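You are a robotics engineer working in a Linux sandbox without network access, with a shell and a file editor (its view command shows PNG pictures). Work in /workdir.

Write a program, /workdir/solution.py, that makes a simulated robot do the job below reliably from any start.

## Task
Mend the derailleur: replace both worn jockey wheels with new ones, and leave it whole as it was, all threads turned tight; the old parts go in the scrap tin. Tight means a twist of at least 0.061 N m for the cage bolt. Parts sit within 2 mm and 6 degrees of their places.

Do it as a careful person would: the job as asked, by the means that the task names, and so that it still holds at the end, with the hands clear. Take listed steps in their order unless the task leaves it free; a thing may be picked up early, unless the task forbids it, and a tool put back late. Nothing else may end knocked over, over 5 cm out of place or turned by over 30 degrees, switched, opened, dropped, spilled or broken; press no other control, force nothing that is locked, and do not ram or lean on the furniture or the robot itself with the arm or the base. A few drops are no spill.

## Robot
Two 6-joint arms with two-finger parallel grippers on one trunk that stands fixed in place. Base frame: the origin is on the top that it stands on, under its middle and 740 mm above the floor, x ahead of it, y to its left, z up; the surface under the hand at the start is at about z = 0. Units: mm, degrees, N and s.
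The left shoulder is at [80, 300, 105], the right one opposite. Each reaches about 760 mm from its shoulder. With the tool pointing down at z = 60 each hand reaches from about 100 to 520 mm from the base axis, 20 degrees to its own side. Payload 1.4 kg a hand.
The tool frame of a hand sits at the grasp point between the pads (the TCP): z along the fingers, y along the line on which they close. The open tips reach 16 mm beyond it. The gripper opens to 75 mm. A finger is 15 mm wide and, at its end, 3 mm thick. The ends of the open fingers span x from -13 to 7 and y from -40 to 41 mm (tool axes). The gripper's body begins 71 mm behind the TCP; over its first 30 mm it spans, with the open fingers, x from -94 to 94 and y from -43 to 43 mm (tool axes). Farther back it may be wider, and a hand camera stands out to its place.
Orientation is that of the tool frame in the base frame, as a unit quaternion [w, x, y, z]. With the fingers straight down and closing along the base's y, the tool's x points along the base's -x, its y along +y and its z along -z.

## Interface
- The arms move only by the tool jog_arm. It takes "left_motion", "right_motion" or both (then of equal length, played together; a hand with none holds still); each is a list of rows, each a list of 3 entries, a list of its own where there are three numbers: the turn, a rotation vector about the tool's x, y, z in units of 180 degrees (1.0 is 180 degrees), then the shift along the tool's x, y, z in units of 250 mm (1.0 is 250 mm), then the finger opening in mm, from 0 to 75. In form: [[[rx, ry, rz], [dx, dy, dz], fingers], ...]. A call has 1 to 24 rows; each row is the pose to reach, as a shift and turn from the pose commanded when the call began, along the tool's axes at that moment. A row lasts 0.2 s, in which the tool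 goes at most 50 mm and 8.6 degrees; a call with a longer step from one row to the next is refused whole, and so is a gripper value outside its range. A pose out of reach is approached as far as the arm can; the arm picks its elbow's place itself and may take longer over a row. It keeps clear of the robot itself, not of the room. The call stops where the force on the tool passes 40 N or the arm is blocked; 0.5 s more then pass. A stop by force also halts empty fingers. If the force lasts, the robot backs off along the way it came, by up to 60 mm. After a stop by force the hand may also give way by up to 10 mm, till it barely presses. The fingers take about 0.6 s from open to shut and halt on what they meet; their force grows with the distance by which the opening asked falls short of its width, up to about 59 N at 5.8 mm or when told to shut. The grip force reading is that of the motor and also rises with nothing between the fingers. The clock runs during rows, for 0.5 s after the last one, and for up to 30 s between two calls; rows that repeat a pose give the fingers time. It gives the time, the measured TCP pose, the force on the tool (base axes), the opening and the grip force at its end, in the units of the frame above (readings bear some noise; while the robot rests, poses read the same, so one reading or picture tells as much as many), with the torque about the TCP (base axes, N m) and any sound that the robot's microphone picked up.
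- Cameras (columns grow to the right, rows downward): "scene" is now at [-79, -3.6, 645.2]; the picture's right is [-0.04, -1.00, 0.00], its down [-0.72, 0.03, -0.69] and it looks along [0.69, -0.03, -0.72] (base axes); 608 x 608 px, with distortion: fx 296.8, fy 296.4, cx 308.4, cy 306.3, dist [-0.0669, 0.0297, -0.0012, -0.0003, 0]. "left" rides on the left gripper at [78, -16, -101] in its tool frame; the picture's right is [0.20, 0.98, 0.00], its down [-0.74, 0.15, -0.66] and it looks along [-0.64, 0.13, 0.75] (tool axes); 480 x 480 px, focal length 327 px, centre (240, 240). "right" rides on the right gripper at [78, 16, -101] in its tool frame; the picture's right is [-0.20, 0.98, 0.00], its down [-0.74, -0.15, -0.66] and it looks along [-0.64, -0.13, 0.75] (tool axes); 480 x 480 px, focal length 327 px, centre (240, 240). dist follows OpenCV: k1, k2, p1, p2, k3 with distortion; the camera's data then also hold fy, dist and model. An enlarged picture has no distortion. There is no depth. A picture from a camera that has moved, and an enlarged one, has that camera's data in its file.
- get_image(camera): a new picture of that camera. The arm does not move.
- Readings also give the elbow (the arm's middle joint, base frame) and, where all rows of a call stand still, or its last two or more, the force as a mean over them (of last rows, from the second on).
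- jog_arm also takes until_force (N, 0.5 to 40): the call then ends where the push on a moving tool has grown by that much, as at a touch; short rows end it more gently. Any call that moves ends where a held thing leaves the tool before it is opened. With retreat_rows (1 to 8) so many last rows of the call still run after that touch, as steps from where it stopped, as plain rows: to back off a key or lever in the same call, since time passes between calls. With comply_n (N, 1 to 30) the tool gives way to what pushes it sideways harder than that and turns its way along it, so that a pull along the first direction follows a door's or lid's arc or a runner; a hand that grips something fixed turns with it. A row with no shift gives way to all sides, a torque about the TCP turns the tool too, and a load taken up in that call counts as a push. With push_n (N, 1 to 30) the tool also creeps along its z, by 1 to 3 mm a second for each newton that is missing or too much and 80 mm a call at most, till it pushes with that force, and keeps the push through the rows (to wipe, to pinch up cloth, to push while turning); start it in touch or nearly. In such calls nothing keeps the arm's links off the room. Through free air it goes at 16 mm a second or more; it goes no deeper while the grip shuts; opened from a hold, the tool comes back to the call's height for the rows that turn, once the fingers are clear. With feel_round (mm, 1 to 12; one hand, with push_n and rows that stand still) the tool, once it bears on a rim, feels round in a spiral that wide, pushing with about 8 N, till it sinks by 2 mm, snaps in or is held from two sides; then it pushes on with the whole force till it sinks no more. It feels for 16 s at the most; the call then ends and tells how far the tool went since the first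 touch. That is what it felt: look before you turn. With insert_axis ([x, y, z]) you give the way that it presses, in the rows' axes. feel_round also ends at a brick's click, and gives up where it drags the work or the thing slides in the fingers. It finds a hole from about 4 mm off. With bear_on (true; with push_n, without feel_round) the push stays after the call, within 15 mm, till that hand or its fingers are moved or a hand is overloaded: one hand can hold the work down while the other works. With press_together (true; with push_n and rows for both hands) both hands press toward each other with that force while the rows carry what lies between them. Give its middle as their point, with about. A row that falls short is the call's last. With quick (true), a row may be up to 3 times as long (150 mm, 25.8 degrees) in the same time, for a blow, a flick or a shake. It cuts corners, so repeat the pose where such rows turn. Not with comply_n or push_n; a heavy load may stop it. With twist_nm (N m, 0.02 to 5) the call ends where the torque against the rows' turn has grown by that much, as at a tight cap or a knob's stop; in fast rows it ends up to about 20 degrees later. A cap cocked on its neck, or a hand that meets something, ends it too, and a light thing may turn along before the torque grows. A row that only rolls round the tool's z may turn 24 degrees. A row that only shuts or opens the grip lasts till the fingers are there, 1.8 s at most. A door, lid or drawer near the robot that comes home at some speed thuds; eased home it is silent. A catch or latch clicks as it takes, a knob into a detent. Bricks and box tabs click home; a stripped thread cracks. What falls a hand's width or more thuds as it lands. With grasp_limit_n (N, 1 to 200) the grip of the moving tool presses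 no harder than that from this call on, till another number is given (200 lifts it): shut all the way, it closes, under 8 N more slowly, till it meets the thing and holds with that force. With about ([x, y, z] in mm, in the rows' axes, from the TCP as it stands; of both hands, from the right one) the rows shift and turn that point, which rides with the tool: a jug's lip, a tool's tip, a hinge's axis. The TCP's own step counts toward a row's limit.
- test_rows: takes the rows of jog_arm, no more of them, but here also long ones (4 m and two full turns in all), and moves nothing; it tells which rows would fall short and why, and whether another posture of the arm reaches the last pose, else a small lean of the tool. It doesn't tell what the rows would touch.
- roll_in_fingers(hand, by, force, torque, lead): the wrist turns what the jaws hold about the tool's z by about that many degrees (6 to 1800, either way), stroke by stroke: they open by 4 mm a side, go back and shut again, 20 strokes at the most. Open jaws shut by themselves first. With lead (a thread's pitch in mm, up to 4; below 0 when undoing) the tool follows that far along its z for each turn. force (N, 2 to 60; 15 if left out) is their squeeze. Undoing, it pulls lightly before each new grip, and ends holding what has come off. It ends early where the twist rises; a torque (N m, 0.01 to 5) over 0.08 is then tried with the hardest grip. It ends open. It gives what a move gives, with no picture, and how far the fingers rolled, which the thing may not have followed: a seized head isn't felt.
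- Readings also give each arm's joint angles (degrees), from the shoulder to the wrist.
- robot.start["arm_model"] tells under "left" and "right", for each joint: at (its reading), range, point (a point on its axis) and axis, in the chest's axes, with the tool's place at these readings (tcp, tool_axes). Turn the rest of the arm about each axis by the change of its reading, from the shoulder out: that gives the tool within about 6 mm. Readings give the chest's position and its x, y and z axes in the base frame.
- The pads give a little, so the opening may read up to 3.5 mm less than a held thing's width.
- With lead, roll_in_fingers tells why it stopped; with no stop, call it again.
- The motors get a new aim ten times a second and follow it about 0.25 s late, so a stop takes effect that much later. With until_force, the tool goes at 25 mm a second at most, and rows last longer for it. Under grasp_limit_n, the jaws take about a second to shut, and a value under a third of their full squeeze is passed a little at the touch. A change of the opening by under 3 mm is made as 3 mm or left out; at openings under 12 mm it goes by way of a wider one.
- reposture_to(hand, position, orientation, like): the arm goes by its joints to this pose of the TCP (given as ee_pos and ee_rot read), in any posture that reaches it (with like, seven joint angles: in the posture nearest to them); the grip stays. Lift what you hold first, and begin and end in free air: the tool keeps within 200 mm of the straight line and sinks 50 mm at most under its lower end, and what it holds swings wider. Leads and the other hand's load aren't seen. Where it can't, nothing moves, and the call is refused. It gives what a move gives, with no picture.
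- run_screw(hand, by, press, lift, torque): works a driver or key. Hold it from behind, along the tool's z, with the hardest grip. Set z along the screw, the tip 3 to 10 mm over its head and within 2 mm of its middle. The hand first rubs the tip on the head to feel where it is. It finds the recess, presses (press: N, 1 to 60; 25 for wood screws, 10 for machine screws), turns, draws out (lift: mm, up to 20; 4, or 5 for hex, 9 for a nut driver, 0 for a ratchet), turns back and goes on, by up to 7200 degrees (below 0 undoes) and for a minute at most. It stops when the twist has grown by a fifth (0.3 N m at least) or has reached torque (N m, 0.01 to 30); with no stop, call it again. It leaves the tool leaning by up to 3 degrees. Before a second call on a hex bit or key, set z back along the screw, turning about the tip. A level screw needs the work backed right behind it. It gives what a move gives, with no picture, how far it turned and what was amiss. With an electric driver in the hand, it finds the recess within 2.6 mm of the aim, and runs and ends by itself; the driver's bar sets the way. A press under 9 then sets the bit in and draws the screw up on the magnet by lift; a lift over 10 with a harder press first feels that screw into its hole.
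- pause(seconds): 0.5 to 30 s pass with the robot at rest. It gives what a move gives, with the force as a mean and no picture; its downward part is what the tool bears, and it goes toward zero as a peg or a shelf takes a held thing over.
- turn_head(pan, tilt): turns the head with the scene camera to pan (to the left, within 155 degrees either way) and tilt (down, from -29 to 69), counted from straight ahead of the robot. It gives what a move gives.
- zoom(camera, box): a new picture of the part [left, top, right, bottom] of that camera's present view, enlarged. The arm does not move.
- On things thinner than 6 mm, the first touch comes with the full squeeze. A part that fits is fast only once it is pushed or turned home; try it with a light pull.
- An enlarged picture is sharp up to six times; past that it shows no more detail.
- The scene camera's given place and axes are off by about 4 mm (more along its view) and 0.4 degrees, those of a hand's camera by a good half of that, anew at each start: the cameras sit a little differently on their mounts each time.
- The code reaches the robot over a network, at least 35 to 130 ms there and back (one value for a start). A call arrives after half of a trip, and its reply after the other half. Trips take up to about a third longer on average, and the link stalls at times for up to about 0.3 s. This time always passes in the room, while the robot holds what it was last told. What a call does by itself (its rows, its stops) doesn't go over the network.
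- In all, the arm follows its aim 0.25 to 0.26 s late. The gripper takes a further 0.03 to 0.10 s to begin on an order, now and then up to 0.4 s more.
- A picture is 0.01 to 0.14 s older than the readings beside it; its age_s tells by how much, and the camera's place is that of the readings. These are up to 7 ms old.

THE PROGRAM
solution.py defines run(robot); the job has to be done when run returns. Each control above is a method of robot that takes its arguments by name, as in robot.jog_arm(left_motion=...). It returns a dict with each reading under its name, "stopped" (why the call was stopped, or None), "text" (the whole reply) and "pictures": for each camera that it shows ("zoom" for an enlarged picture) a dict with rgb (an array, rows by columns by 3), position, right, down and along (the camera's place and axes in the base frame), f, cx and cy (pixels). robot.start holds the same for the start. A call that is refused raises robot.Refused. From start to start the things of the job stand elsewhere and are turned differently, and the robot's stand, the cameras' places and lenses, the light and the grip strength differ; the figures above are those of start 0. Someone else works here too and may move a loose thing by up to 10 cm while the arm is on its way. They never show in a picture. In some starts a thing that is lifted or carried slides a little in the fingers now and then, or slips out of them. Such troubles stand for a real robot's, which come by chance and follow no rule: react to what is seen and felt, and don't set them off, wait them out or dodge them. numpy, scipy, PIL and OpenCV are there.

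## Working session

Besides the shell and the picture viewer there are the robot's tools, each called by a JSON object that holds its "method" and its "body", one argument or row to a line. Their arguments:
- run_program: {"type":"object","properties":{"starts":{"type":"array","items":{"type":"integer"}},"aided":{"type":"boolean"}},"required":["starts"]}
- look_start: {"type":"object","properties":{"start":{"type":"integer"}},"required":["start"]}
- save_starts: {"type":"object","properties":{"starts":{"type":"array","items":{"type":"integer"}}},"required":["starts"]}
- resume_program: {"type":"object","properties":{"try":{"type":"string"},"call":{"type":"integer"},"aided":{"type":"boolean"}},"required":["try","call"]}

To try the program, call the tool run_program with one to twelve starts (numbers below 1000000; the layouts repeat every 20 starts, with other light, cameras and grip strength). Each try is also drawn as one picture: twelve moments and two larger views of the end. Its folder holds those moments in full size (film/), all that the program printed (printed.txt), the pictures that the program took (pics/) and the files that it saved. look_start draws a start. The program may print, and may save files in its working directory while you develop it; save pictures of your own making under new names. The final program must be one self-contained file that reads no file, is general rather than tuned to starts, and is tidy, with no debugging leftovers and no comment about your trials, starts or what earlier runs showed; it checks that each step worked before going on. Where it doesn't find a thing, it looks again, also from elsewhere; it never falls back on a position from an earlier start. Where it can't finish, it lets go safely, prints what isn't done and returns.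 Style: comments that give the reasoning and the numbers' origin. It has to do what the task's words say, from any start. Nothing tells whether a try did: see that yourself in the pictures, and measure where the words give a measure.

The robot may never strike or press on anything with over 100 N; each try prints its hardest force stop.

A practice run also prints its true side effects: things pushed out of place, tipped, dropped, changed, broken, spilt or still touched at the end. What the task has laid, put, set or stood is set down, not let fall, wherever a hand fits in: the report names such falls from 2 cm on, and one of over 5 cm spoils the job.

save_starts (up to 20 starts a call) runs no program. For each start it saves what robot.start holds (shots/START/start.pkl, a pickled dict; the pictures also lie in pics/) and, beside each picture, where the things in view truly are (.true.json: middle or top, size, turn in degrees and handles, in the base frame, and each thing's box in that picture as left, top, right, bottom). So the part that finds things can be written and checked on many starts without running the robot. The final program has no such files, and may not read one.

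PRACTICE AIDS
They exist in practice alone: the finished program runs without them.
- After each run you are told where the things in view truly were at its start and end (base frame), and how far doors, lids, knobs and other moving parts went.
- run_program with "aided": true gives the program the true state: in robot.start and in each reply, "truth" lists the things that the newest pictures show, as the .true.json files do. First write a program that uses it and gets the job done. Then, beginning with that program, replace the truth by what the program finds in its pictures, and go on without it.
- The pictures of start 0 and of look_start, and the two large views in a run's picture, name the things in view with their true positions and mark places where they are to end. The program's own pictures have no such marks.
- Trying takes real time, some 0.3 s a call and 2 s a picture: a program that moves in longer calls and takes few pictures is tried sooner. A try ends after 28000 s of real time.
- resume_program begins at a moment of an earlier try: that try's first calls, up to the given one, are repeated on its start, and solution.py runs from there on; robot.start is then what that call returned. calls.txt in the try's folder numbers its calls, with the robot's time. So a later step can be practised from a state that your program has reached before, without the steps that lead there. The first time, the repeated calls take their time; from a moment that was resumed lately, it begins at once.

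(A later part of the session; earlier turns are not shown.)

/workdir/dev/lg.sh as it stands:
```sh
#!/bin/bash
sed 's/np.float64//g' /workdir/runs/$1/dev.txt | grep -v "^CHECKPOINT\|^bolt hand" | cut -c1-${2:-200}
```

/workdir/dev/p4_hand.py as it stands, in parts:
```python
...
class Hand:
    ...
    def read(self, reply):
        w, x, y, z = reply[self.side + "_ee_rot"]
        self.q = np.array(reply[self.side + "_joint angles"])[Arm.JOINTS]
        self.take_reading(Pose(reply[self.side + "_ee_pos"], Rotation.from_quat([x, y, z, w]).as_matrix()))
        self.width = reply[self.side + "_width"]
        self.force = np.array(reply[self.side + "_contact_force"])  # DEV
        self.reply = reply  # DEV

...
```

{"method": "run_program", "body": {
  "starts": [62,75,74,71,65,70,63,76,77,79,68,64],
  "aided": true
}}

```text
start 62: the program ran to its end; ended at 2546 s after 1534 calls; force stops 0; side effects: none; picture: runs/035_start62/film.png
truly, at the start (base frame, mm): red jockey wheel middle [265.0, 140.0, 25.0], turned -90.0 degrees; red jockey wheel middle [265.0, 225.0, 25.0], turned -90.0 degrees; silver cage plate middle [295.0, -5.0, 56.0], turned -90.0 degrees; worn jockey wheel middle [295.0, 31.0, 50.0], turned -90.0 degrees; worn jockey wheel middle [295.0, -41.0, 50.0], turned -90.0 degrees; scrap tin top [380.0, -220.0, 13.0], turned -90.0 degrees; scrap tin middle [380.0, -220.0, 22.0], turned -90.0 degrees; yellow hex driver middle [420.0, -115.0, 71.0], turned -90.0 degrees; long-cage derailleur middle [349.0, 20.0, 32.0], turned -90.0 degrees; derailleur job board middle [335.0, -5.0, 25.0], turned -90.0 degrees; derailleur leaflet middle [602.0, -10.0, 133.0], turned -93.0 degrees
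truly, at the end (base frame, mm): red jockey wheel middle [295.0, -41.0, 50.0], turned -159.0 degrees; red jockey wheel middle [295.0, 31.0, 50.0], turned 177.0 degrees; silver cage plate middle [295.0, -5.0, 56.0], turned -90.0 degrees; cage bolt middle [295.0, 31.0, 57.0], turned 38.0 degrees; cage bolt middle [295.0, -41.0, 57.0], turned -32.0 degrees; worn jockey wheel middle [405.0, -217.0, 17.0], turned -138.0 degrees; worn jockey wheel middle [353.0, -220.0, 17.0], turned -135.0 degrees; scrap tin top [380.0, -220.0, 13.0], turned -90.0 degrees; scrap tin middle [380.0, -220.0, 22.0], turned -90.0 degrees; yellow hex driver middle [420.0, -115.0, 71.0], turned -90.0 degrees; long-cage derailleur middle [348.0, 19.0, 32.0], turned -90.0 degrees
Both jockey wheels are replaced and both bolts are tight.

start 75: the program ran to its end; ended at 1528 s after 865 calls; force stops 0; side effects: none; picture: runs/035_start75/film.png
truly, at the start (base frame, mm): red jockey wheel middle [265.0, 90.0, 25.0], turned -90.0 degrees; red jockey wheel middle [265.0, 175.0, 25.0], turned -90.0 degrees; silver cage plate middle [295.0, -55.0, 56.0], turned -90.0 degrees; worn jockey wheel middle [295.0, -19.0, 50.0], turned -90.0 degrees; worn jockey wheel middle [295.0, -91.0, 50.0], turned -90.0 degrees; scrap tin top [380.0, -270.0, 13.0], turned -90.0 degrees; scrap tin middle [380.0, -270.0, 22.0], turned -90.0 degrees; yellow hex driver middle [420.0, -165.0, 71.0], turned -90.0 degrees; derailleur job board middle [335.0, -55.0, 25.0], turned -90.0 degrees; derailleur leaflet middle [597.0, -58.0, 133.0], turned -93.0 degrees; long-cage derailleur middle [349.0, -30.0, 32.0], turned -90.0 degrees
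truly, at the end (base frame, mm): red jockey wheel middle [295.0, -90.0, 50.0], turned -165.0 degrees; red jockey wheel middle [296.0, -18.0, 50.0], turned -165.0 degrees; silver cage plate middle [295.0, -54.0, 56.0], turned -91.0 degrees; cage bolt middle [296.0, -18.0, 57.0], turned 20.0 degrees; cage bolt middle [295.0, -90.0, 57.0], turned 0.0 degrees; worn jockey wheel middle [406.0, -269.0, 17.0], turned -140.0 degrees; worn jockey wheel middle [354.0, -269.0, 17.0], turned -136.0 degrees; scrap tin top [380.0, -270.0, 13.0], turned -90.0 degrees; scrap tin middle [380.0, -270.0, 22.0], turned -90.0 degrees; yellow hex driver middle [420.0, -165.0, 71.0], turned -90.0 degrees; derailleur job board middle [335.0, -55.0, 25.0], turned -90.0 degrees
Both jockey wheels are replaced and both bolts are tight.

start 74: the program ran to its end; ended at 2089 s after 1286 calls; force stops 0; side effects: none; picture: runs/035_start74/film.png
truly, at the start (base frame, mm): red jockey wheel middle [215.0, 90.0, 25.0], turned -90.0 degrees; red jockey wheel middle [215.0, 175.0, 25.0], turned -90.0 degrees; silver cage plate middle [245.0, -55.0, 56.0], turned -90.0 degrees; worn jockey wheel middle [245.0, -19.0, 50.0], turned -90.0 degrees; worn jockey wheel middle [245.0, -91.0, 50.0], turned -90.0 degrees; scrap tin top [260.0, -189.0, 13.0], turned -95.0 degrees; yellow hex driver middle [370.0, -165.0, 71.0], turned -90.0 degrees; scrap tin middle [260.0, -189.0, 22.0], turned -95.0 degrees; derailleur job board middle [285.0, -55.0, 25.0], turned -90.0 degrees; derailleur leaflet middle [552.0, -31.0, 133.0], turned -91.0 degrees; long-cage derailleur middle [298.0, -30.0, 32.0], turned -90.0 degrees
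truly, at the end (base frame, mm): red jockey wheel middle [245.0, -92.0, 50.0], turned -113.0 degrees; red jockey wheel middle [244.0, -20.0, 50.0], turned -165.0 degrees; silver cage plate middle [245.0, -56.0, 56.0], turned -90.0 degrees; cage bolt middle [245.0, -92.0, 57.0], turned -43.0 degrees; worn jockey wheel middle [291.0, -194.0, 17.0], turned -22.0 degrees; worn jockey wheel middle [239.0, -189.0, 17.0], turned -137.0 degrees; scrap tin top [265.0, -190.0, 13.0], turned -95.0 degrees; scrap tin middle [265.0, -190.0, 22.0], turned -95.0 degrees; yellow hex driver middle [370.0, -165.0, 71.0], turned -90.0 degrees; derailleur job board middle [285.0, -55.0, 25.0], turned -90.0 degrees
Both jockey wheels are replaced and both bolts are tight.

start 71: the program ran to its end; ended at 2171 s after 1332 calls; force stops 0; side effects: none; picture: runs/035_start71/film.png
truly, at the start (base frame, mm): red jockey wheel middle [265.0, 140.0, 25.0], turned -90.0 degrees; red jockey wheel middle [265.0, 225.0, 25.0], turned -90.0 degrees; silver cage plate middle [295.0, -5.0, 56.0], turned -90.0 degrees; worn jockey wheel middle [295.0, 31.0, 50.0], turned -90.0 degrees; worn jockey wheel middle [295.0, -41.0, 50.0], turned -90.0 degrees; scrap tin top [380.0, -220.0, 13.0], turned -90.0 degrees; scrap tin middle [380.0, -220.0, 22.0], turned -90.0 degrees; yellow hex driver middle [420.0, -115.0, 71.0], turned -90.0 degrees; long-cage derailleur middle [349.0, 20.0, 32.0], turned -90.0 degrees; derailleur job board middle [335.0, -5.0, 25.0], turned -90.0 degrees; derailleur leaflet middle [599.0, 2.0, 133.0], turned -93.0 degrees
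truly, at the end (base frame, mm): red jockey wheel middle [294.0, -40.0, 50.0], turned 172.0 degrees; red jockey wheel middle [295.0, 32.0, 50.0], turned 174.0 degrees; silver cage plate middle [295.0, -4.0, 56.0], turned -91.0 degrees; cage bolt middle [295.0, 32.0, 57.0], turned -19.0 degrees; cage bolt middle [294.0, -40.0, 57.0], turned -59.0 degrees; worn jockey wheel middle [406.0, -219.0, 17.0], turned -147.0 degrees; worn jockey wheel middle [353.0, -219.0, 17.0], turned -135.0 degrees; scrap tin top [380.0, -220.0, 13.0], turned -90.0 degrees; scrap tin middle [380.0, -220.0, 22.0], turned -90.0 degrees; yellow hex driver middle [420.0, -115.0, 71.0], turned -90.0 degrees; long-cage derailleur middle [348.0, 19.0, 32.0], turned -91.0 degrees
Both jockey wheels are replaced and both bolts are tight.

start 65: the program ran to its end; ended at 2276 s after 1404 calls; force stops 0; side effects: none; picture: runs/035_start65/film.png
truly, at the start (base frame, mm): red jockey wheel middle [265.0, 140.0, 25.0], turned -90.0 degrees; red jockey wheel middle [265.0, 225.0, 25.0], turned -90.0 degrees; silver cage plate middle [295.0, -5.0, 56.0], turned -90.0 degrees; worn jockey wheel middle [295.0, 31.0, 50.0], turned -90.0 degrees; worn jockey wheel middle [295.0, -41.0, 50.0], turned -90.0 degrees; scrap tin top [380.0, -220.0, 13.0], turned -90.0 degrees; scrap tin middle [380.0, -220.0, 22.0], turned -90.0 degrees; yellow hex driver middle [420.0, -115.0, 71.0], turned -90.0 degrees; long-cage derailleur middle [349.0, 20.0, 32.0], turned -90.0 degrees; derailleur job board middle [335.0, -5.0, 25.0], turned -90.0 degrees; derailleur leaflet middle [591.0, 19.0, 133.0], turned -92.0 degrees
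truly, at the end (base frame, mm): red jockey wheel middle [296.0, -40.0, 50.0], turned 176.0 degrees; red jockey wheel middle [296.0, 32.0, 50.0], turned -164.0 degrees; silver cage plate middle [296.0, -5.0, 56.0], turned -90.0 degrees; cage bolt middle [296.0, -40.0, 57.0], turned -19.0 degrees; worn jockey wheel middle [404.0, -219.0, 17.0], turned -140.0 degrees; worn jockey wheel middle [354.0, -220.0, 17.0], turned -136.0 degrees; scrap tin top [380.0, -220.0, 13.0], turned -90.0 degrees; scrap tin middle [380.0, -220.0, 22.0], turned -90.0 degrees; yellow hex driver middle [420.0, -115.0, 71.0], turned -90.0 degrees; long-cage derailleur middle [350.0, 20.0, 32.0], turned -90.0 degrees
Both jockey wheels are replaced and both bolts are tight.

start 70: the program ran to its end; ended at 2057 s after 1316 calls; force stops 0; side effects: none; picture: runs/035_start70/film.png
truly, at the start (base frame, mm): red jockey wheel middle [265.0, 140.0, 25.0], turned -90.0 degrees; red jockey wheel middle [265.0, 225.0, 25.0], turned -90.0 degrees; silver cage plate middle [295.0, -5.0, 56.0], turned -90.0 degrees; worn jockey wheel middle [295.0, 31.0, 50.0], turned -90.0 degrees; worn jockey wheel middle [295.0, -41.0, 50.0], turned -90.0 degrees; scrap tin top [380.0, -220.0, 13.0], turned -90.0 degrees; scrap tin middle [380.0, -220.0, 22.0], turned -90.0 degrees; yellow hex driver middle [420.0, -115.0, 71.0], turned -90.0 degrees; long-cage derailleur middle [349.0, 20.0, 32.0], turned -90.0 degrees; derailleur job board middle [335.0, -5.0, 25.0], turned -90.0 degrees; derailleur leaflet middle [613.0, -35.0, 133.0], turned -89.0 degrees
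truly, at the end (base frame, mm): red jockey wheel middle [296.0, -42.0, 50.0], turned -97.0 degrees; red jockey wheel middle [228.0, 15.0, 13.0], turned -144.0 degrees; silver cage plate middle [252.0, -221.0, 22.0], turned -91.0 degrees; cage bolt middle [240.0, -106.0, 26.0], turned -104.0 degrees; worn jockey wheel middle [407.0, -219.0, 17.0], turned -143.0 degrees; worn jockey wheel middle [354.0, -219.0, 17.0], turned -133.0 degrees; scrap tin top [380.0, -220.0, 13.0], turned -90.0 degrees; scrap tin middle [380.0, -220.0, 22.0], turned -90.0 degrees; yellow hex driver middle [420.0, -115.0, 71.0], turned -90.0 degrees
Stopped: the left new wheel does not go into its place.  Not done: fitting the left new wheel; putting the cage plate back; starting the right cage bolt; starting the left cage bolt; tightening the left cage bolt; tightening the right cage bolt.

start 63: the program ran to its end; ended at 1507 s after 883 calls; force stops 0; side effects: none; picture: runs/035_start63/film.png
truly, at the start (base frame, mm): red jockey wheel middle [265.0, 140.0, 25.0], turned -90.0 degrees; red jockey wheel middle [265.0, 225.0, 25.0], turned -90.0 degrees; silver cage plate middle [295.0, -5.0, 56.0], turned -90.0 degrees; worn jockey wheel middle [295.0, 31.0, 50.0], turned -90.0 degrees; worn jockey wheel middle [295.0, -41.0, 50.0], turned -90.0 degrees; scrap tin top [380.0, -220.0, 13.0], turned -90.0 degrees; scrap tin middle [380.0, -220.0, 22.0], turned -90.0 degrees; yellow hex driver middle [420.0, -115.0, 71.0], turned -90.0 degrees; long-cage derailleur middle [349.0, 20.0, 32.0], turned -90.0 degrees; derailleur job board middle [335.0, -5.0, 25.0], turned -90.0 degrees; derailleur leaflet middle [605.0, -23.0, 133.0], turned -90.0 degrees
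truly, at the end (base frame, mm): red jockey wheel middle [294.0, -41.0, 50.0], turned 168.0 degrees; red jockey wheel middle [294.0, 31.0, 50.0], turned 176.0 degrees; silver cage plate middle [294.0, -5.0, 56.0], turned -91.0 degrees; cage bolt middle [294.0, 31.0, 57.0], turned -11.0 degrees; cage bolt middle [294.0, -41.0, 57.0], turned -7.0 degrees; worn jockey wheel middle [405.0, -219.0, 17.0], turned -141.0 degrees; worn jockey wheel middle [353.0, -220.0, 17.0], turned -132.0 degrees; scrap tin top [380.0, -221.0, 13.0], turned -90.0 degrees; scrap tin middle [380.0, -221.0, 22.0], turned -90.0 degrees; yellow hex driver middle [419.0, -116.0, 71.0], turned -90.0 degrees
Both jockey wheels are replaced and both bolts are tight.

start 76: the program ran to its end; ended at 2453 s after 1638 calls; force stops 0; side effects: mech bolt is still touched; picture: runs/035_start76/film.png
truly, at the start (base frame, mm): red jockey wheel middle [265.0, 190.0, 25.0], turned -90.0 degrees; red jockey wheel middle [265.0, 275.0, 25.0], turned -90.0 degrees; silver cage plate middle [295.0, 45.0, 56.0], turned -90.0 degrees; worn jockey wheel middle [295.0, 81.0, 50.0], turned -90.0 degrees; worn jockey wheel middle [295.0, 9.0, 50.0], turned -90.0 degrees; scrap tin top [380.0, -170.0, 13.0], turned -90.0 degrees; scrap tin middle [380.0, -170.0, 22.0], turned -90.0 degrees; long-cage derailleur middle [349.0, 70.0, 32.0], turned -90.0 degrees; yellow hex driver middle [420.0, -65.0, 71.0], turned -90.0 degrees; derailleur job board middle [335.0, 45.0, 25.0], turned -90.0 degrees; derailleur leaflet middle [586.0, 52.0, 133.0], turned -91.0 degrees
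truly, at the end (base frame, mm): red jockey wheel middle [265.0, 190.0, 25.0], turned -90.0 degrees; red jockey wheel middle [265.0, 275.0, 25.0], turned -90.0 degrees; silver cage plate middle [294.0, 45.0, 56.0], turned -90.0 degrees; cage bolt middle [240.0, -57.0, 26.0], turned -105.0 degrees; cage bolt middle [165.0, 450.0, 108.0], turned 24.0 degrees; worn jockey wheel middle [294.0, 81.0, 50.0], turned -90.0 degrees; worn jockey wheel middle [294.0, 9.0, 50.0], turned -90.0 degrees; scrap tin top [380.0, -170.0, 13.0], turned -90.0 degrees; scrap tin middle [380.0, -170.0, 22.0], turned -90.0 degrees; long-cage derailleur middle [348.0, 69.0, 32.0], turned -90.0 degrees
Stopped: the right cage bolt does not go into its place.  Not done: taking out the right cage bolt; taking off the cage plate; scrapping the right worn wheel; scrapping the left worn wheel; fitting the right new wheel; fitting the left new wheel; putting the cage plate back; starting the right cage bolt; starting the left cage bolt; tightening the left cage bolt; tightening the right cage bolt.
Not cleared away: the scrap tin has been moved.

start 77: the program ran to its end; ended at 3669 s after 2454 calls; force stops 0; side effects: mech bolt is still touched; picture: runs/035_start77/film.png
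truly, at the start (base frame, mm): red jockey wheel middle [265.0, 190.0, 25.0], turned -90.0 degrees; red jockey wheel middle [265.0, 275.0, 25.0], turned -90.0 degrees; silver cage plate middle [295.0, 45.0, 56.0], turned -90.0 degrees; worn jockey wheel middle [295.0, 81.0, 50.0], turned -90.0 degrees; worn jockey wheel middle [295.0, 9.0, 50.0], turned -90.0 degrees; scrap tin top [380.0, -170.0, 13.0], turned -90.0 degrees; scrap tin middle [380.0, -170.0, 22.0], turned -90.0 degrees; long-cage derailleur middle [349.0, 70.0, 32.0], turned -90.0 degrees; yellow hex driver middle [420.0, -65.0, 71.0], turned -90.0 degrees; derailleur job board middle [335.0, 45.0, 25.0], turned -90.0 degrees; derailleur leaflet middle [598.0, 56.0, 133.0], turned -89.0 degrees
truly, at the end (base frame, mm): red jockey wheel middle [295.0, 9.0, 50.0], turned -103.0 degrees; red jockey wheel middle [295.0, 80.0, 50.0], turned 170.0 degrees; silver cage plate middle [295.0, 44.0, 56.0], turned -90.0 degrees; cage bolt middle [173.0, 456.0, 108.0], turned 24.0 degrees; cage bolt middle [295.0, 8.0, 59.0], turned -75.0 degrees; worn jockey wheel middle [404.0, -169.0, 17.0], turned 165.0 degrees; worn jockey wheel middle [354.0, -170.0, 17.0], turned -140.0 degrees; scrap tin top [380.0, -170.0, 13.0], turned -90.0 degrees; scrap tin middle [380.0, -170.0, 22.0], turned -90.0 degrees; long-cage derailleur middle [349.0, 69.0, 32.0], turned -90.0 degrees
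Stopped: the left cage bolt does not go into its place.  Not done: starting the left cage bolt; tightening the left cage bolt; tightening the right cage bolt.
Not cleared away: the left cage bolt does not go into its place.

start 79: the program ran to its end; ended at 1963 s after 1170 calls; force stops 0; side effects: none; picture: runs/035_start79/film.png
truly, at the start (base frame, mm): red jockey wheel middle [265.0, 140.0, 25.0], turned -90.0 degrees; red jockey wheel middle [265.0, 225.0, 25.0], turned -90.0 degrees; silver cage plate middle [295.0, -5.0, 56.0], turned -90.0 degrees; worn jockey wheel middle [295.0, 31.0, 50.0], turned -90.0 degrees; worn jockey wheel middle [295.0, -41.0, 50.0], turned -90.0 degrees; scrap tin top [380.0, -220.0, 13.0], turned -90.0 degrees; scrap tin middle [380.0, -220.0, 22.0], turned -90.0 degrees; yellow hex driver middle [420.0, -115.0, 71.0], turned -90.0 degrees; long-cage derailleur middle [349.0, 20.0, 32.0], turned -90.0 degrees; derailleur job board middle [335.0, -5.0, 25.0], turned -90.0 degrees; derailleur leaflet middle [606.0, -5.0, 133.0], turned -91.0 degrees
truly, at the end (base frame, mm): red jockey wheel middle [295.0, -41.0, 50.0], turned -102.0 degrees; red jockey wheel middle [295.0, 31.0, 50.0], turned 172.0 degrees; silver cage plate middle [295.0, -5.0, 56.0], turned -90.0 degrees; cage bolt middle [295.0, 31.0, 57.0], turned 38.0 degrees; cage bolt middle [295.0, -41.0, 57.0], turned -30.0 degrees; worn jockey wheel middle [406.0, -220.0, 17.0], turned -161.0 degrees; worn jockey wheel middle [353.0, -220.0, 17.0], turned -136.0 degrees; scrap tin top [380.0, -220.0, 13.0], turned -90.0 degrees; scrap tin middle [380.0, -220.0, 22.0], turned -90.0 degrees; yellow hex driver middle [420.0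, -115.0, 71.0], turned -90.0 degrees; long-cage derailleur middle [349.0, 20.0, 32.0], turned -90.0 degrees
Both jockey wheels are replaced and both bolts are tight.

start 68: the program ran to its end; ended at 1939 s after 1143 calls; force stops 0; side effects: none; picture: runs/035_start68/film.png
truly, at the start (base frame, mm): red jockey wheel middle [265.0, 140.0, 25.0], turned -90.0 degrees; red jockey wheel middle [265.0, 225.0, 25.0], turned -90.0 degrees; silver cage plate middle [295.0, -5.0, 56.0], turned -90.0 degrees; worn jockey wheel middle [295.0, 31.0, 50.0], turned -90.0 degrees; worn jockey wheel middle [295.0, -41.0, 50.0], turned -90.0 degrees; scrap tin top [380.0, -220.0, 13.0], turned -90.0 degrees; scrap tin middle [380.0, -220.0, 22.0], turned -90.0 degrees; yellow hex driver middle [420.0, -115.0, 71.0], turned -90.0 degrees; long-cage derailleur middle [349.0, 20.0, 32.0], turned -90.0 degrees; derailleur job board middle [335.0, -5.0, 25.0], turned -90.0 degrees; derailleur leaflet middle [603.0, -42.0, 133.0], turned -90.0 degrees
truly, at the end (base frame, mm): red jockey wheel middle [295.0, -43.0, 50.0], turned -152.0 degrees; red jockey wheel middle [294.0, 29.0, 50.0], turned 180.0 degrees; silver cage plate middle [294.0, -7.0, 56.0], turned -89.0 degrees; cage bolt middle [294.0, 29.0, 57.0], turned -1.0 degrees; cage bolt middle [295.0, -43.0, 57.0], turned -16.0 degrees; worn jockey wheel middle [405.0, -219.0, 17.0], turned -142.0 degrees; worn jockey wheel middle [353.0, -220.0, 17.0], turned -131.0 degrees; scrap tin top [379.0, -221.0, 13.0], turned -90.0 degrees; scrap tin middle [379.0, -221.0, 22.0], turned -90.0 degrees; yellow hex driver middle [419.0, -116.0, 71.0], turned -90.0 degrees; long-cage derailleur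 middle [347.0, 19.0, 32.0], turned -89.0 degrees
Both jockey wheels are replaced and both bolts are tight.

start 64: the program ran to its end; ended at 1333 s after 747 calls; force stops 0; side effects: none; picture: runs/035_start64/film.png
truly, at the start (base frame, mm): red jockey wheel middle [265.0, 140.0, 25.0], turned -90.0 degrees; red jockey wheel middle [265.0, 225.0, 25.0], turned -90.0 degrees; silver cage plate middle [295.0, -5.0, 56.0], turned -90.0 degrees; worn jockey wheel middle [295.0, 31.0, 50.0], turned -90.0 degrees; worn jockey wheel middle [295.0, -41.0, 50.0], turned -90.0 degrees; scrap tin top [380.0, -220.0, 13.0], turned -90.0 degrees; scrap tin middle [380.0, -220.0, 22.0], turned -90.0 degrees; yellow hex driver middle [420.0, -115.0, 71.0], turned -90.0 degrees; long-cage derailleur middle [349.0, 20.0, 32.0], turned -90.0 degrees; derailleur job board middle [335.0, -5.0, 25.0], turned -90.0 degrees; derailleur leaflet middle [590.0, 27.0, 133.0], turned -91.0 degrees
truly, at the end (base frame, mm): red jockey wheel middle [296.0, -42.0, 50.0], turned -96.0 degrees; red jockey wheel middle [295.0, 30.0, 50.0], turned 177.0 degrees; silver cage plate middle [295.0, -6.0, 56.0], turned -90.0 degrees; cage bolt middle [295.0, 30.0, 57.0], turned -15.0 degrees; cage bolt middle [295.0, -42.0, 57.0], turned 6.0 degrees; worn jockey wheel middle [408.0, -218.0, 17.0], turned -142.0 degrees; worn jockey wheel middle [353.0, -220.0, 17.0], turned -133.0 degrees; scrap tin top [380.0, -220.0, 13.0], turned -90.0 degrees; scrap tin middle [380.0, -220.0, 22.0], turned -90.0 degrees; yellow hex driver middle [420.0, -115.0, 71.0], turned -90.0 degrees
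Both jockey wheels are replaced and both bolts are tight.
```

```bash
cd /workdir; cat > dev/sum.sh <<'E'
#!/bin/bash
for d in /workdir/runs/$1_start*; do r=$(basename $d); echo "== $r"; /workdir/dev/lg.sh $r 160 | awk '/^TROUBLE/{print; h=0} /^tight at/{printf "tight %d; ", $3} /^plate heights/{printf "heights %s %s %s; ", $3,$4,$5} /^  home/{printf "%s%s:%d; ", substr($2,1,1),substr($3 $4,1,6), h; h=0} /^   hop/{h++} END{print ""}'; done
E
chmod +x dev/sum.sh; dev/sum.sh 035; python3 - <<'E'
import json,glob
for f in sorted(glob.glob('/workdir/runs/035_start76/pics/*.json'))[:6]: print(f, open(f).read()[:300])
E
```

```text
== 035_start62
lcagebo:1; rcagebo:1; TROUBLE the right new wheel does not go into its place [515, 899.8]
rnewwhe:2; TROUBLE the left new wheel does not go into its place [775, 1298.3]
TROUBLE the left new wheel does not go into its place [986, 1608.0]
lnewwhe:32; cplate[:6; heights [0.35 0.27] [-0.35; rcagebo:2; lcagebo:2; tight 1; tight 45; 
== 035_start63
lcagebo:1; rcagebo:1; rnewwhe:13; lnewwhe:28; cplate[:3; heights [ 0.29 -0.2; rcagebo:4; lcagebo:2; tight 4; tight 21; 
== 035_start64
lcagebo:1; rcagebo:1; rnewwhe:1; lnewwhe:5; cplate[:2; heights [0.25 0.23] [-0.07; rcagebo:2; lcagebo:2; tight -24; tight -31; 
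== 035_start65
lcagebo:1; rcagebo:1; TROUBLE the right new wheel does not go into its place [494, 845.7]
TROUBLE the right new wheel does not go into its place [740, 1195.0]
rnewwhe:32; lnewwhe:1; cplate[:2; heights [0.26 0.23] [-0.31; rcagebo:19; lcagebo:4; tight 3; tight -10; 
== 035_start68
lcagebo:1; TROUBLE the right cage bolt does not come free [199, 400.6]
rcagebo:1; TROUBLE the right new wheel does not go into its place [547, 922.3]
rnewwhe:1; lnewwhe:15; cplate[:12; heights [0.26 0.15] [; rcagebo:2; lcagebo:4; tight 334; TROUBLE the left cage bolt is not tight [1058, 1765.7]
tight -347; tight 23; 
== 035_start70
lcagebo:1; rcagebo:1; rnewwhe:8; TROUBLE the left new wheel does not go into its place [607, 1005.4]
TROUBLE the left new wheel does not go into its place [832, 1337.4]
TROUBLE the left new wheel does not go into its place [1054, 1666.4]
TROUBLE the left new wheel does not go into its place [1294, 2020.7]

== 035_start71
lcagebo:4; rcagebo:3; rnewwhe:4; TROUBLE the left new wheel does not go into its place [612, 1010.1]
TROUBLE the left new wheel does not go into its place [838, 1332.7]
lnewwhe:25; cplate[:3; heights [0.28 0.31] [; rcagebo:2; lcagebo:2; tight -15; tight -45; 
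== 035_start74
lcagebo:1; rcagebo:1; rnewwhe:1; TROUBLE the left new wheel does not go into its place [555, 940.2]
lnewwhe:31; cplate[:18; heights [-0.03 0.16] [-0.01; rcagebo:7; lcagebo:17; tight -6; tight 44; 
== 035_start75
lcagebo:1; rcagebo:1; rnewwhe:1; lnewwhe:34; cplate[:4; heights [0.37 0.15] [; rcagebo:6; lcagebo:2; tight -7; tight 27; 
== 035_start76
lcagebo:3; TROUBLE the right cage bolt does not go into its place [429, 730.5]
TROUBLE the right cage bolt does not go into its place [621, 1002.5]
TROUBLE the right cage bolt does not go into its place [820, 1281.7]
TROUBLE the right cage bolt does not go into its place [1021, 1568.6]
TROUBLE the right cage bolt does not go into its place [1224, 1860.4]
TROUBLE the right cage bolt does not go into its place [1422, 2143.0]
TROUBLE the right cage bolt does not go into its place [1626, 2431.5]
TROUBLE the scrap tin has been moved [1637, 2451.8]

== 035_start77
lcagebo:1; rcagebo:9; rnewwhe:1; lnewwhe:17; cplate[:26; heights [0.21 0.05] [-0.01; rcagebo:2; TROUBLE the left cage bolt does not go into its place [1027, 1649.3]
TROUBLE the left cage bolt does not go into its place [1244, 1949.5]
TROUBLE the left cage bolt does not go into its place [1453, 2237.5]
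TROUBLE the left cage bolt does not go into its place [1666, 2531.6]
TROUBLE the left cage bolt does not go into its place [1861, 2811.6]
TROUBLE the left cage bolt does not go into its place [2064, 3101.3]
TROUBLE the left cage bolt does not go into its place [2258, 3379.7]
TROUBLE the left cage bolt does not go into its place [2449, 3657.9]

== 035_start79
lcagebo:1; rcagebo:1; rnewwhe:17; TROUBLE the left new wheel does not go into its place [635, 1056.0]
lnewwhe:32; cplate[:6; heights [0.25 0.15] [; rcagebo:4; lcagebo:2; tight 22; tight 44; 
/workdir/runs/035_start76/pics/000_left.json {"position": [318.8, 279.7, 218.2], "right": [-0.2018, 0.9794, -0.0003], "down": [0.7515, 0.1551, 0.6413], "along": [0.6281, 0.1292, -0.7673], "f": 327.4, "cx": 240.0, "cy": 240.0, "age_s": 0.025}
/workdir/runs/035_start76/pics/000_right.json {"position": [321.7, -279.7, 223.8], "right": [0.2051, 0.9788, -0.0007], "down": [0.7567, -0.158, 0.6344], "along": [0.6208, -0.1306, -0.7731], "f": 327.4, "cx": 240.0, "cy": 240.0, "age_s": 0.022}
/workdir/runs/035_start76/pics/000_scene.json {"position": [-80.0, 11.9, 645.0], "right": [0.1478, -0.989, 0.0], "down": [-0.7176, -0.1072, -0.6881], "along": [0.6806, 0.1017, -0.7256], "f": 320.6, "cx": 308.4, "cy": 306.3, "fy": 320.3, "dist": [-0.0669, 0.0297, -0.0012, -0.0003, 0], "model": "radial", "age_s": 0.015}
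/workdir/runs/035_start76/pics/001_zoom.json {"position": [-80.0, 11.9, 645.0], "right": [0.1478, -0.989, 0.0], "down": [-0.7176, -0.1072, -0.6881], "along": [0.6806, 0.1017, -0.7256], "f": 308.5, "cx": 308.1, "cy": 305.1, "age_s": 0.024}
/workdir/runs/035_start76/pics/005_zoom.json {"position": [-80.0, 11.9, 645.0], "right": [0.1478, -0.989, 0.0], "down": [-0.7176, -0.1072, -0.6881], "along": [0.6806, 0.1017, -0.7256], "f": 308.5, "cx": 308.1, "cy": 305.1, "age_s": 0.043}
/workdir/runs/035_start76/pics/008_left.json {"position": [194.4, 156.7, 215.8], "right": [0.5024, 0.8646, -0.0017], "down": [0.6522, -0.3776, 0.6572], "along": [0.5678, -0.3313, -0.7537], "f": 327.4, "cx": 240.0, "cy": 240.0, "age_s": 0.026}
```

```bash
cd /workdir/dev; ls; wc -l p*.py; cat build.sh; ./sum.sh 035 | head -150
```

```text
ba.pkl
ba.py
ba2.py
ba2_slab.pkl
ba2_vague.pkl
ba3.py
ba4.py
bak1
bak2
bak3
bp.py
build.sh
devhooks.py
e1.py
e10.py
e10a.py
e11.py
e12.py
e12a.py
e13.py
e14.py
e15.py
e16.py
e17.py
e18.py
e19.py
e2.py
e20.py
e21.py
e3.py
e4.py
e5.py
e5b.py
e6.py
e7.py
e8.py
e9.py
fing.pkl
fing.py
full.py
kin.py
lg.sh
lib0.py
lib1.py
lib2.py
lib3.py
mock.py
mont.py
p1_geo.py
p2_model.py
p3_vis.py
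p4_hand.py
p4_old.txt
p5_bench.py
p6_job.py
p6_old.txt
p7_job.py
scenes.pkl
sends.py
sub.py
sum.sh
t0.py
t1.pkl
t1.py
t10.py
t11.py
t12.py
t13.py
t14.py
t15.py
t16.py
t17.py
t18.py
t19.py
t2.py
t20.py
t21.py
t22.py
t23.py
t24.py
t25.py
t26.py
t27.py
t28.py
t29.py
t3.py
t30.py
t31.py
t32.py
t33.py
t34.py
t35.py
t36.py
t36_old.npy
t36_slab.npy
t36_vague.npy
t36_vague2.npy
t37.py
t38.py
t4.py
t40.py
t41.py
t42.py
t43.py
t5.py
t6.py
t7.py
t8.py
t9.py
vis0.py
  235 p1_geo.py
  132 p2_model.py
  297 p3_vis.py
  382 p4_hand.py
   86 p5_bench.py
  352 p6_job.py
  292 p7_job.py
 1776 total
#!/bin/bash
cd /workdir/dev; cat p1_geo.py p2_model.py p3_vis.py p4_hand.py p5_bench.py p6_job.py p7_job.py devhooks.py "$@" > ../solution.py; python3 -m py_compile ../solution.py
== 035_start62
lcagebo:1; rcagebo:1; TROUBLE the right new wheel does not go into its place [515, 899.8]
rnewwhe:2; TROUBLE the left new wheel does not go into its place [775, 1298.3]
TROUBLE the left new wheel does not go into its place [986, 1608.0]
lnewwhe:32; cplate[:6; heights [0.35 0.27] [-0.35; rcagebo:2; lcagebo:2; tight 1; tight 45; 
== 035_start63
lcagebo:1; rcagebo:1; rnewwhe:13; lnewwhe:28; cplate[:3; heights [ 0.29 -0.2; rcagebo:4; lcagebo:2; tight 4; tight 21; 
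== 035_start64
lcagebo:1; rcagebo:1; rnewwhe:1; lnewwhe:5; cplate[:2; heights [0.25 0.23] [-0.07; rcagebo:2; lcagebo:2; tight -24; tight -31; 
== 035_start65
lcagebo:1; rcagebo:1; TROUBLE the right new wheel does not go into its place [494, 845.7]
TROUBLE the right new wheel does not go into its place [740, 1195.0]
rnewwhe:32; lnewwhe:1; cplate[:2; heights [0.26 0.23] [-0.31; rcagebo:19; lcagebo:4; tight 3; tight -10; 
== 035_start68
lcagebo:1; TROUBLE the right cage bolt does not come free [199, 400.6]
rcagebo:1; TROUBLE the right new wheel does not go into its place [547, 922.3]
rnewwhe:1; lnewwhe:15; cplate[:12; heights [0.26 0.15] [; rcagebo:2; lcagebo:4; tight 334; TROUBLE the left cage bolt is not tight [1058, 1765.7]
tight -347; tight 23; 
== 035_start70
lcagebo:1; rcagebo:1; rnewwhe:8; TROUBLE the left new wheel does not go into its place [607, 1005.4]
TROUBLE the left new wheel does not go into its place [832, 1337.4]
TROUBLE the left new wheel does not go into its place [1054, 1666.4]
TROUBLE the left new wheel does not go into its place [1294, 2020.7]

== 035_start71
lcagebo:4; rcagebo:3; rnewwhe:4; TROUBLE the left new wheel does not go into its place [612, 1010.1]
TROUBLE the left new wheel does not go into its place [838, 1332.7]
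lnewwhe:25; cplate[:3; heights [0.28 0.31] [; rcagebo:2; lcagebo:2; tight -15; tight -45; 
== 035_start74
lcagebo:1; rcagebo:1; rnewwhe:1; TROUBLE the left new wheel does not go into its place [555, 940.2]
lnewwhe:31; cplate[:18; heights [-0.03 0.16] [-0.01; rcagebo:7; lcagebo:17; tight -6; tight 44; 
== 035_start75
lcagebo:1; rcagebo:1; rnewwhe:1; lnewwhe:34; cplate[:4; heights [0.37 0.15] [; rcagebo:6; lcagebo:2; tight -7; tight 27; 
== 035_start76
lcagebo:3; TROUBLE the right cage bolt does not go into its place [429, 730.5]
TROUBLE the right cage bolt does not go into its place [621, 1002.5]
TROUBLE the right cage bolt does not go into its place [820, 1281.7]
TROUBLE the right cage bolt does not go into its place [1021, 1568.6]
TROUBLE the right cage bolt does not go into its place [1224, 1860.4]
TROUBLE the right cage bolt does not go into its place [1422, 2143.0]
TROUBLE the right cage bolt does not go into its place [1626, 2431.5]
TROUBLE the scrap tin has been moved [1637, 2451.8]

== 035_start77
lcagebo:1; rcagebo:9; rnewwhe:1; lnewwhe:17; cplate[:26; heights [0.21 0.05] [-0.01; rcagebo:2; TROUBLE the left cage bolt does not go into its place [1027, 1649.3]
TROUBLE the left cage bolt does not go into its place [1244, 1949.5]
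TROUBLE the left cage bolt does not go into its place [1453, 2237.5]
TROUBLE the left cage bolt does not go into its place [1666, 2531.6]
TROUBLE the left cage bolt does not go into its place [1861, 2811.6]
TROUBLE the left cage bolt does not go into its place [2064, 3101.3]
TROUBLE the left cage bolt does not go into its place [2258, 3379.7]
TROUBLE the left cage bolt does not go into its place [2449, 3657.9]

== 035_start79
lcagebo:1; rcagebo:1; rnewwhe:17; TROUBLE the left new wheel does not go into its place [635, 1056.0]
lnewwhe:32; cplate[:6; heights [0.25 0.15] [; rcagebo:4; lcagebo:2; tight 22; tight 44; 
```

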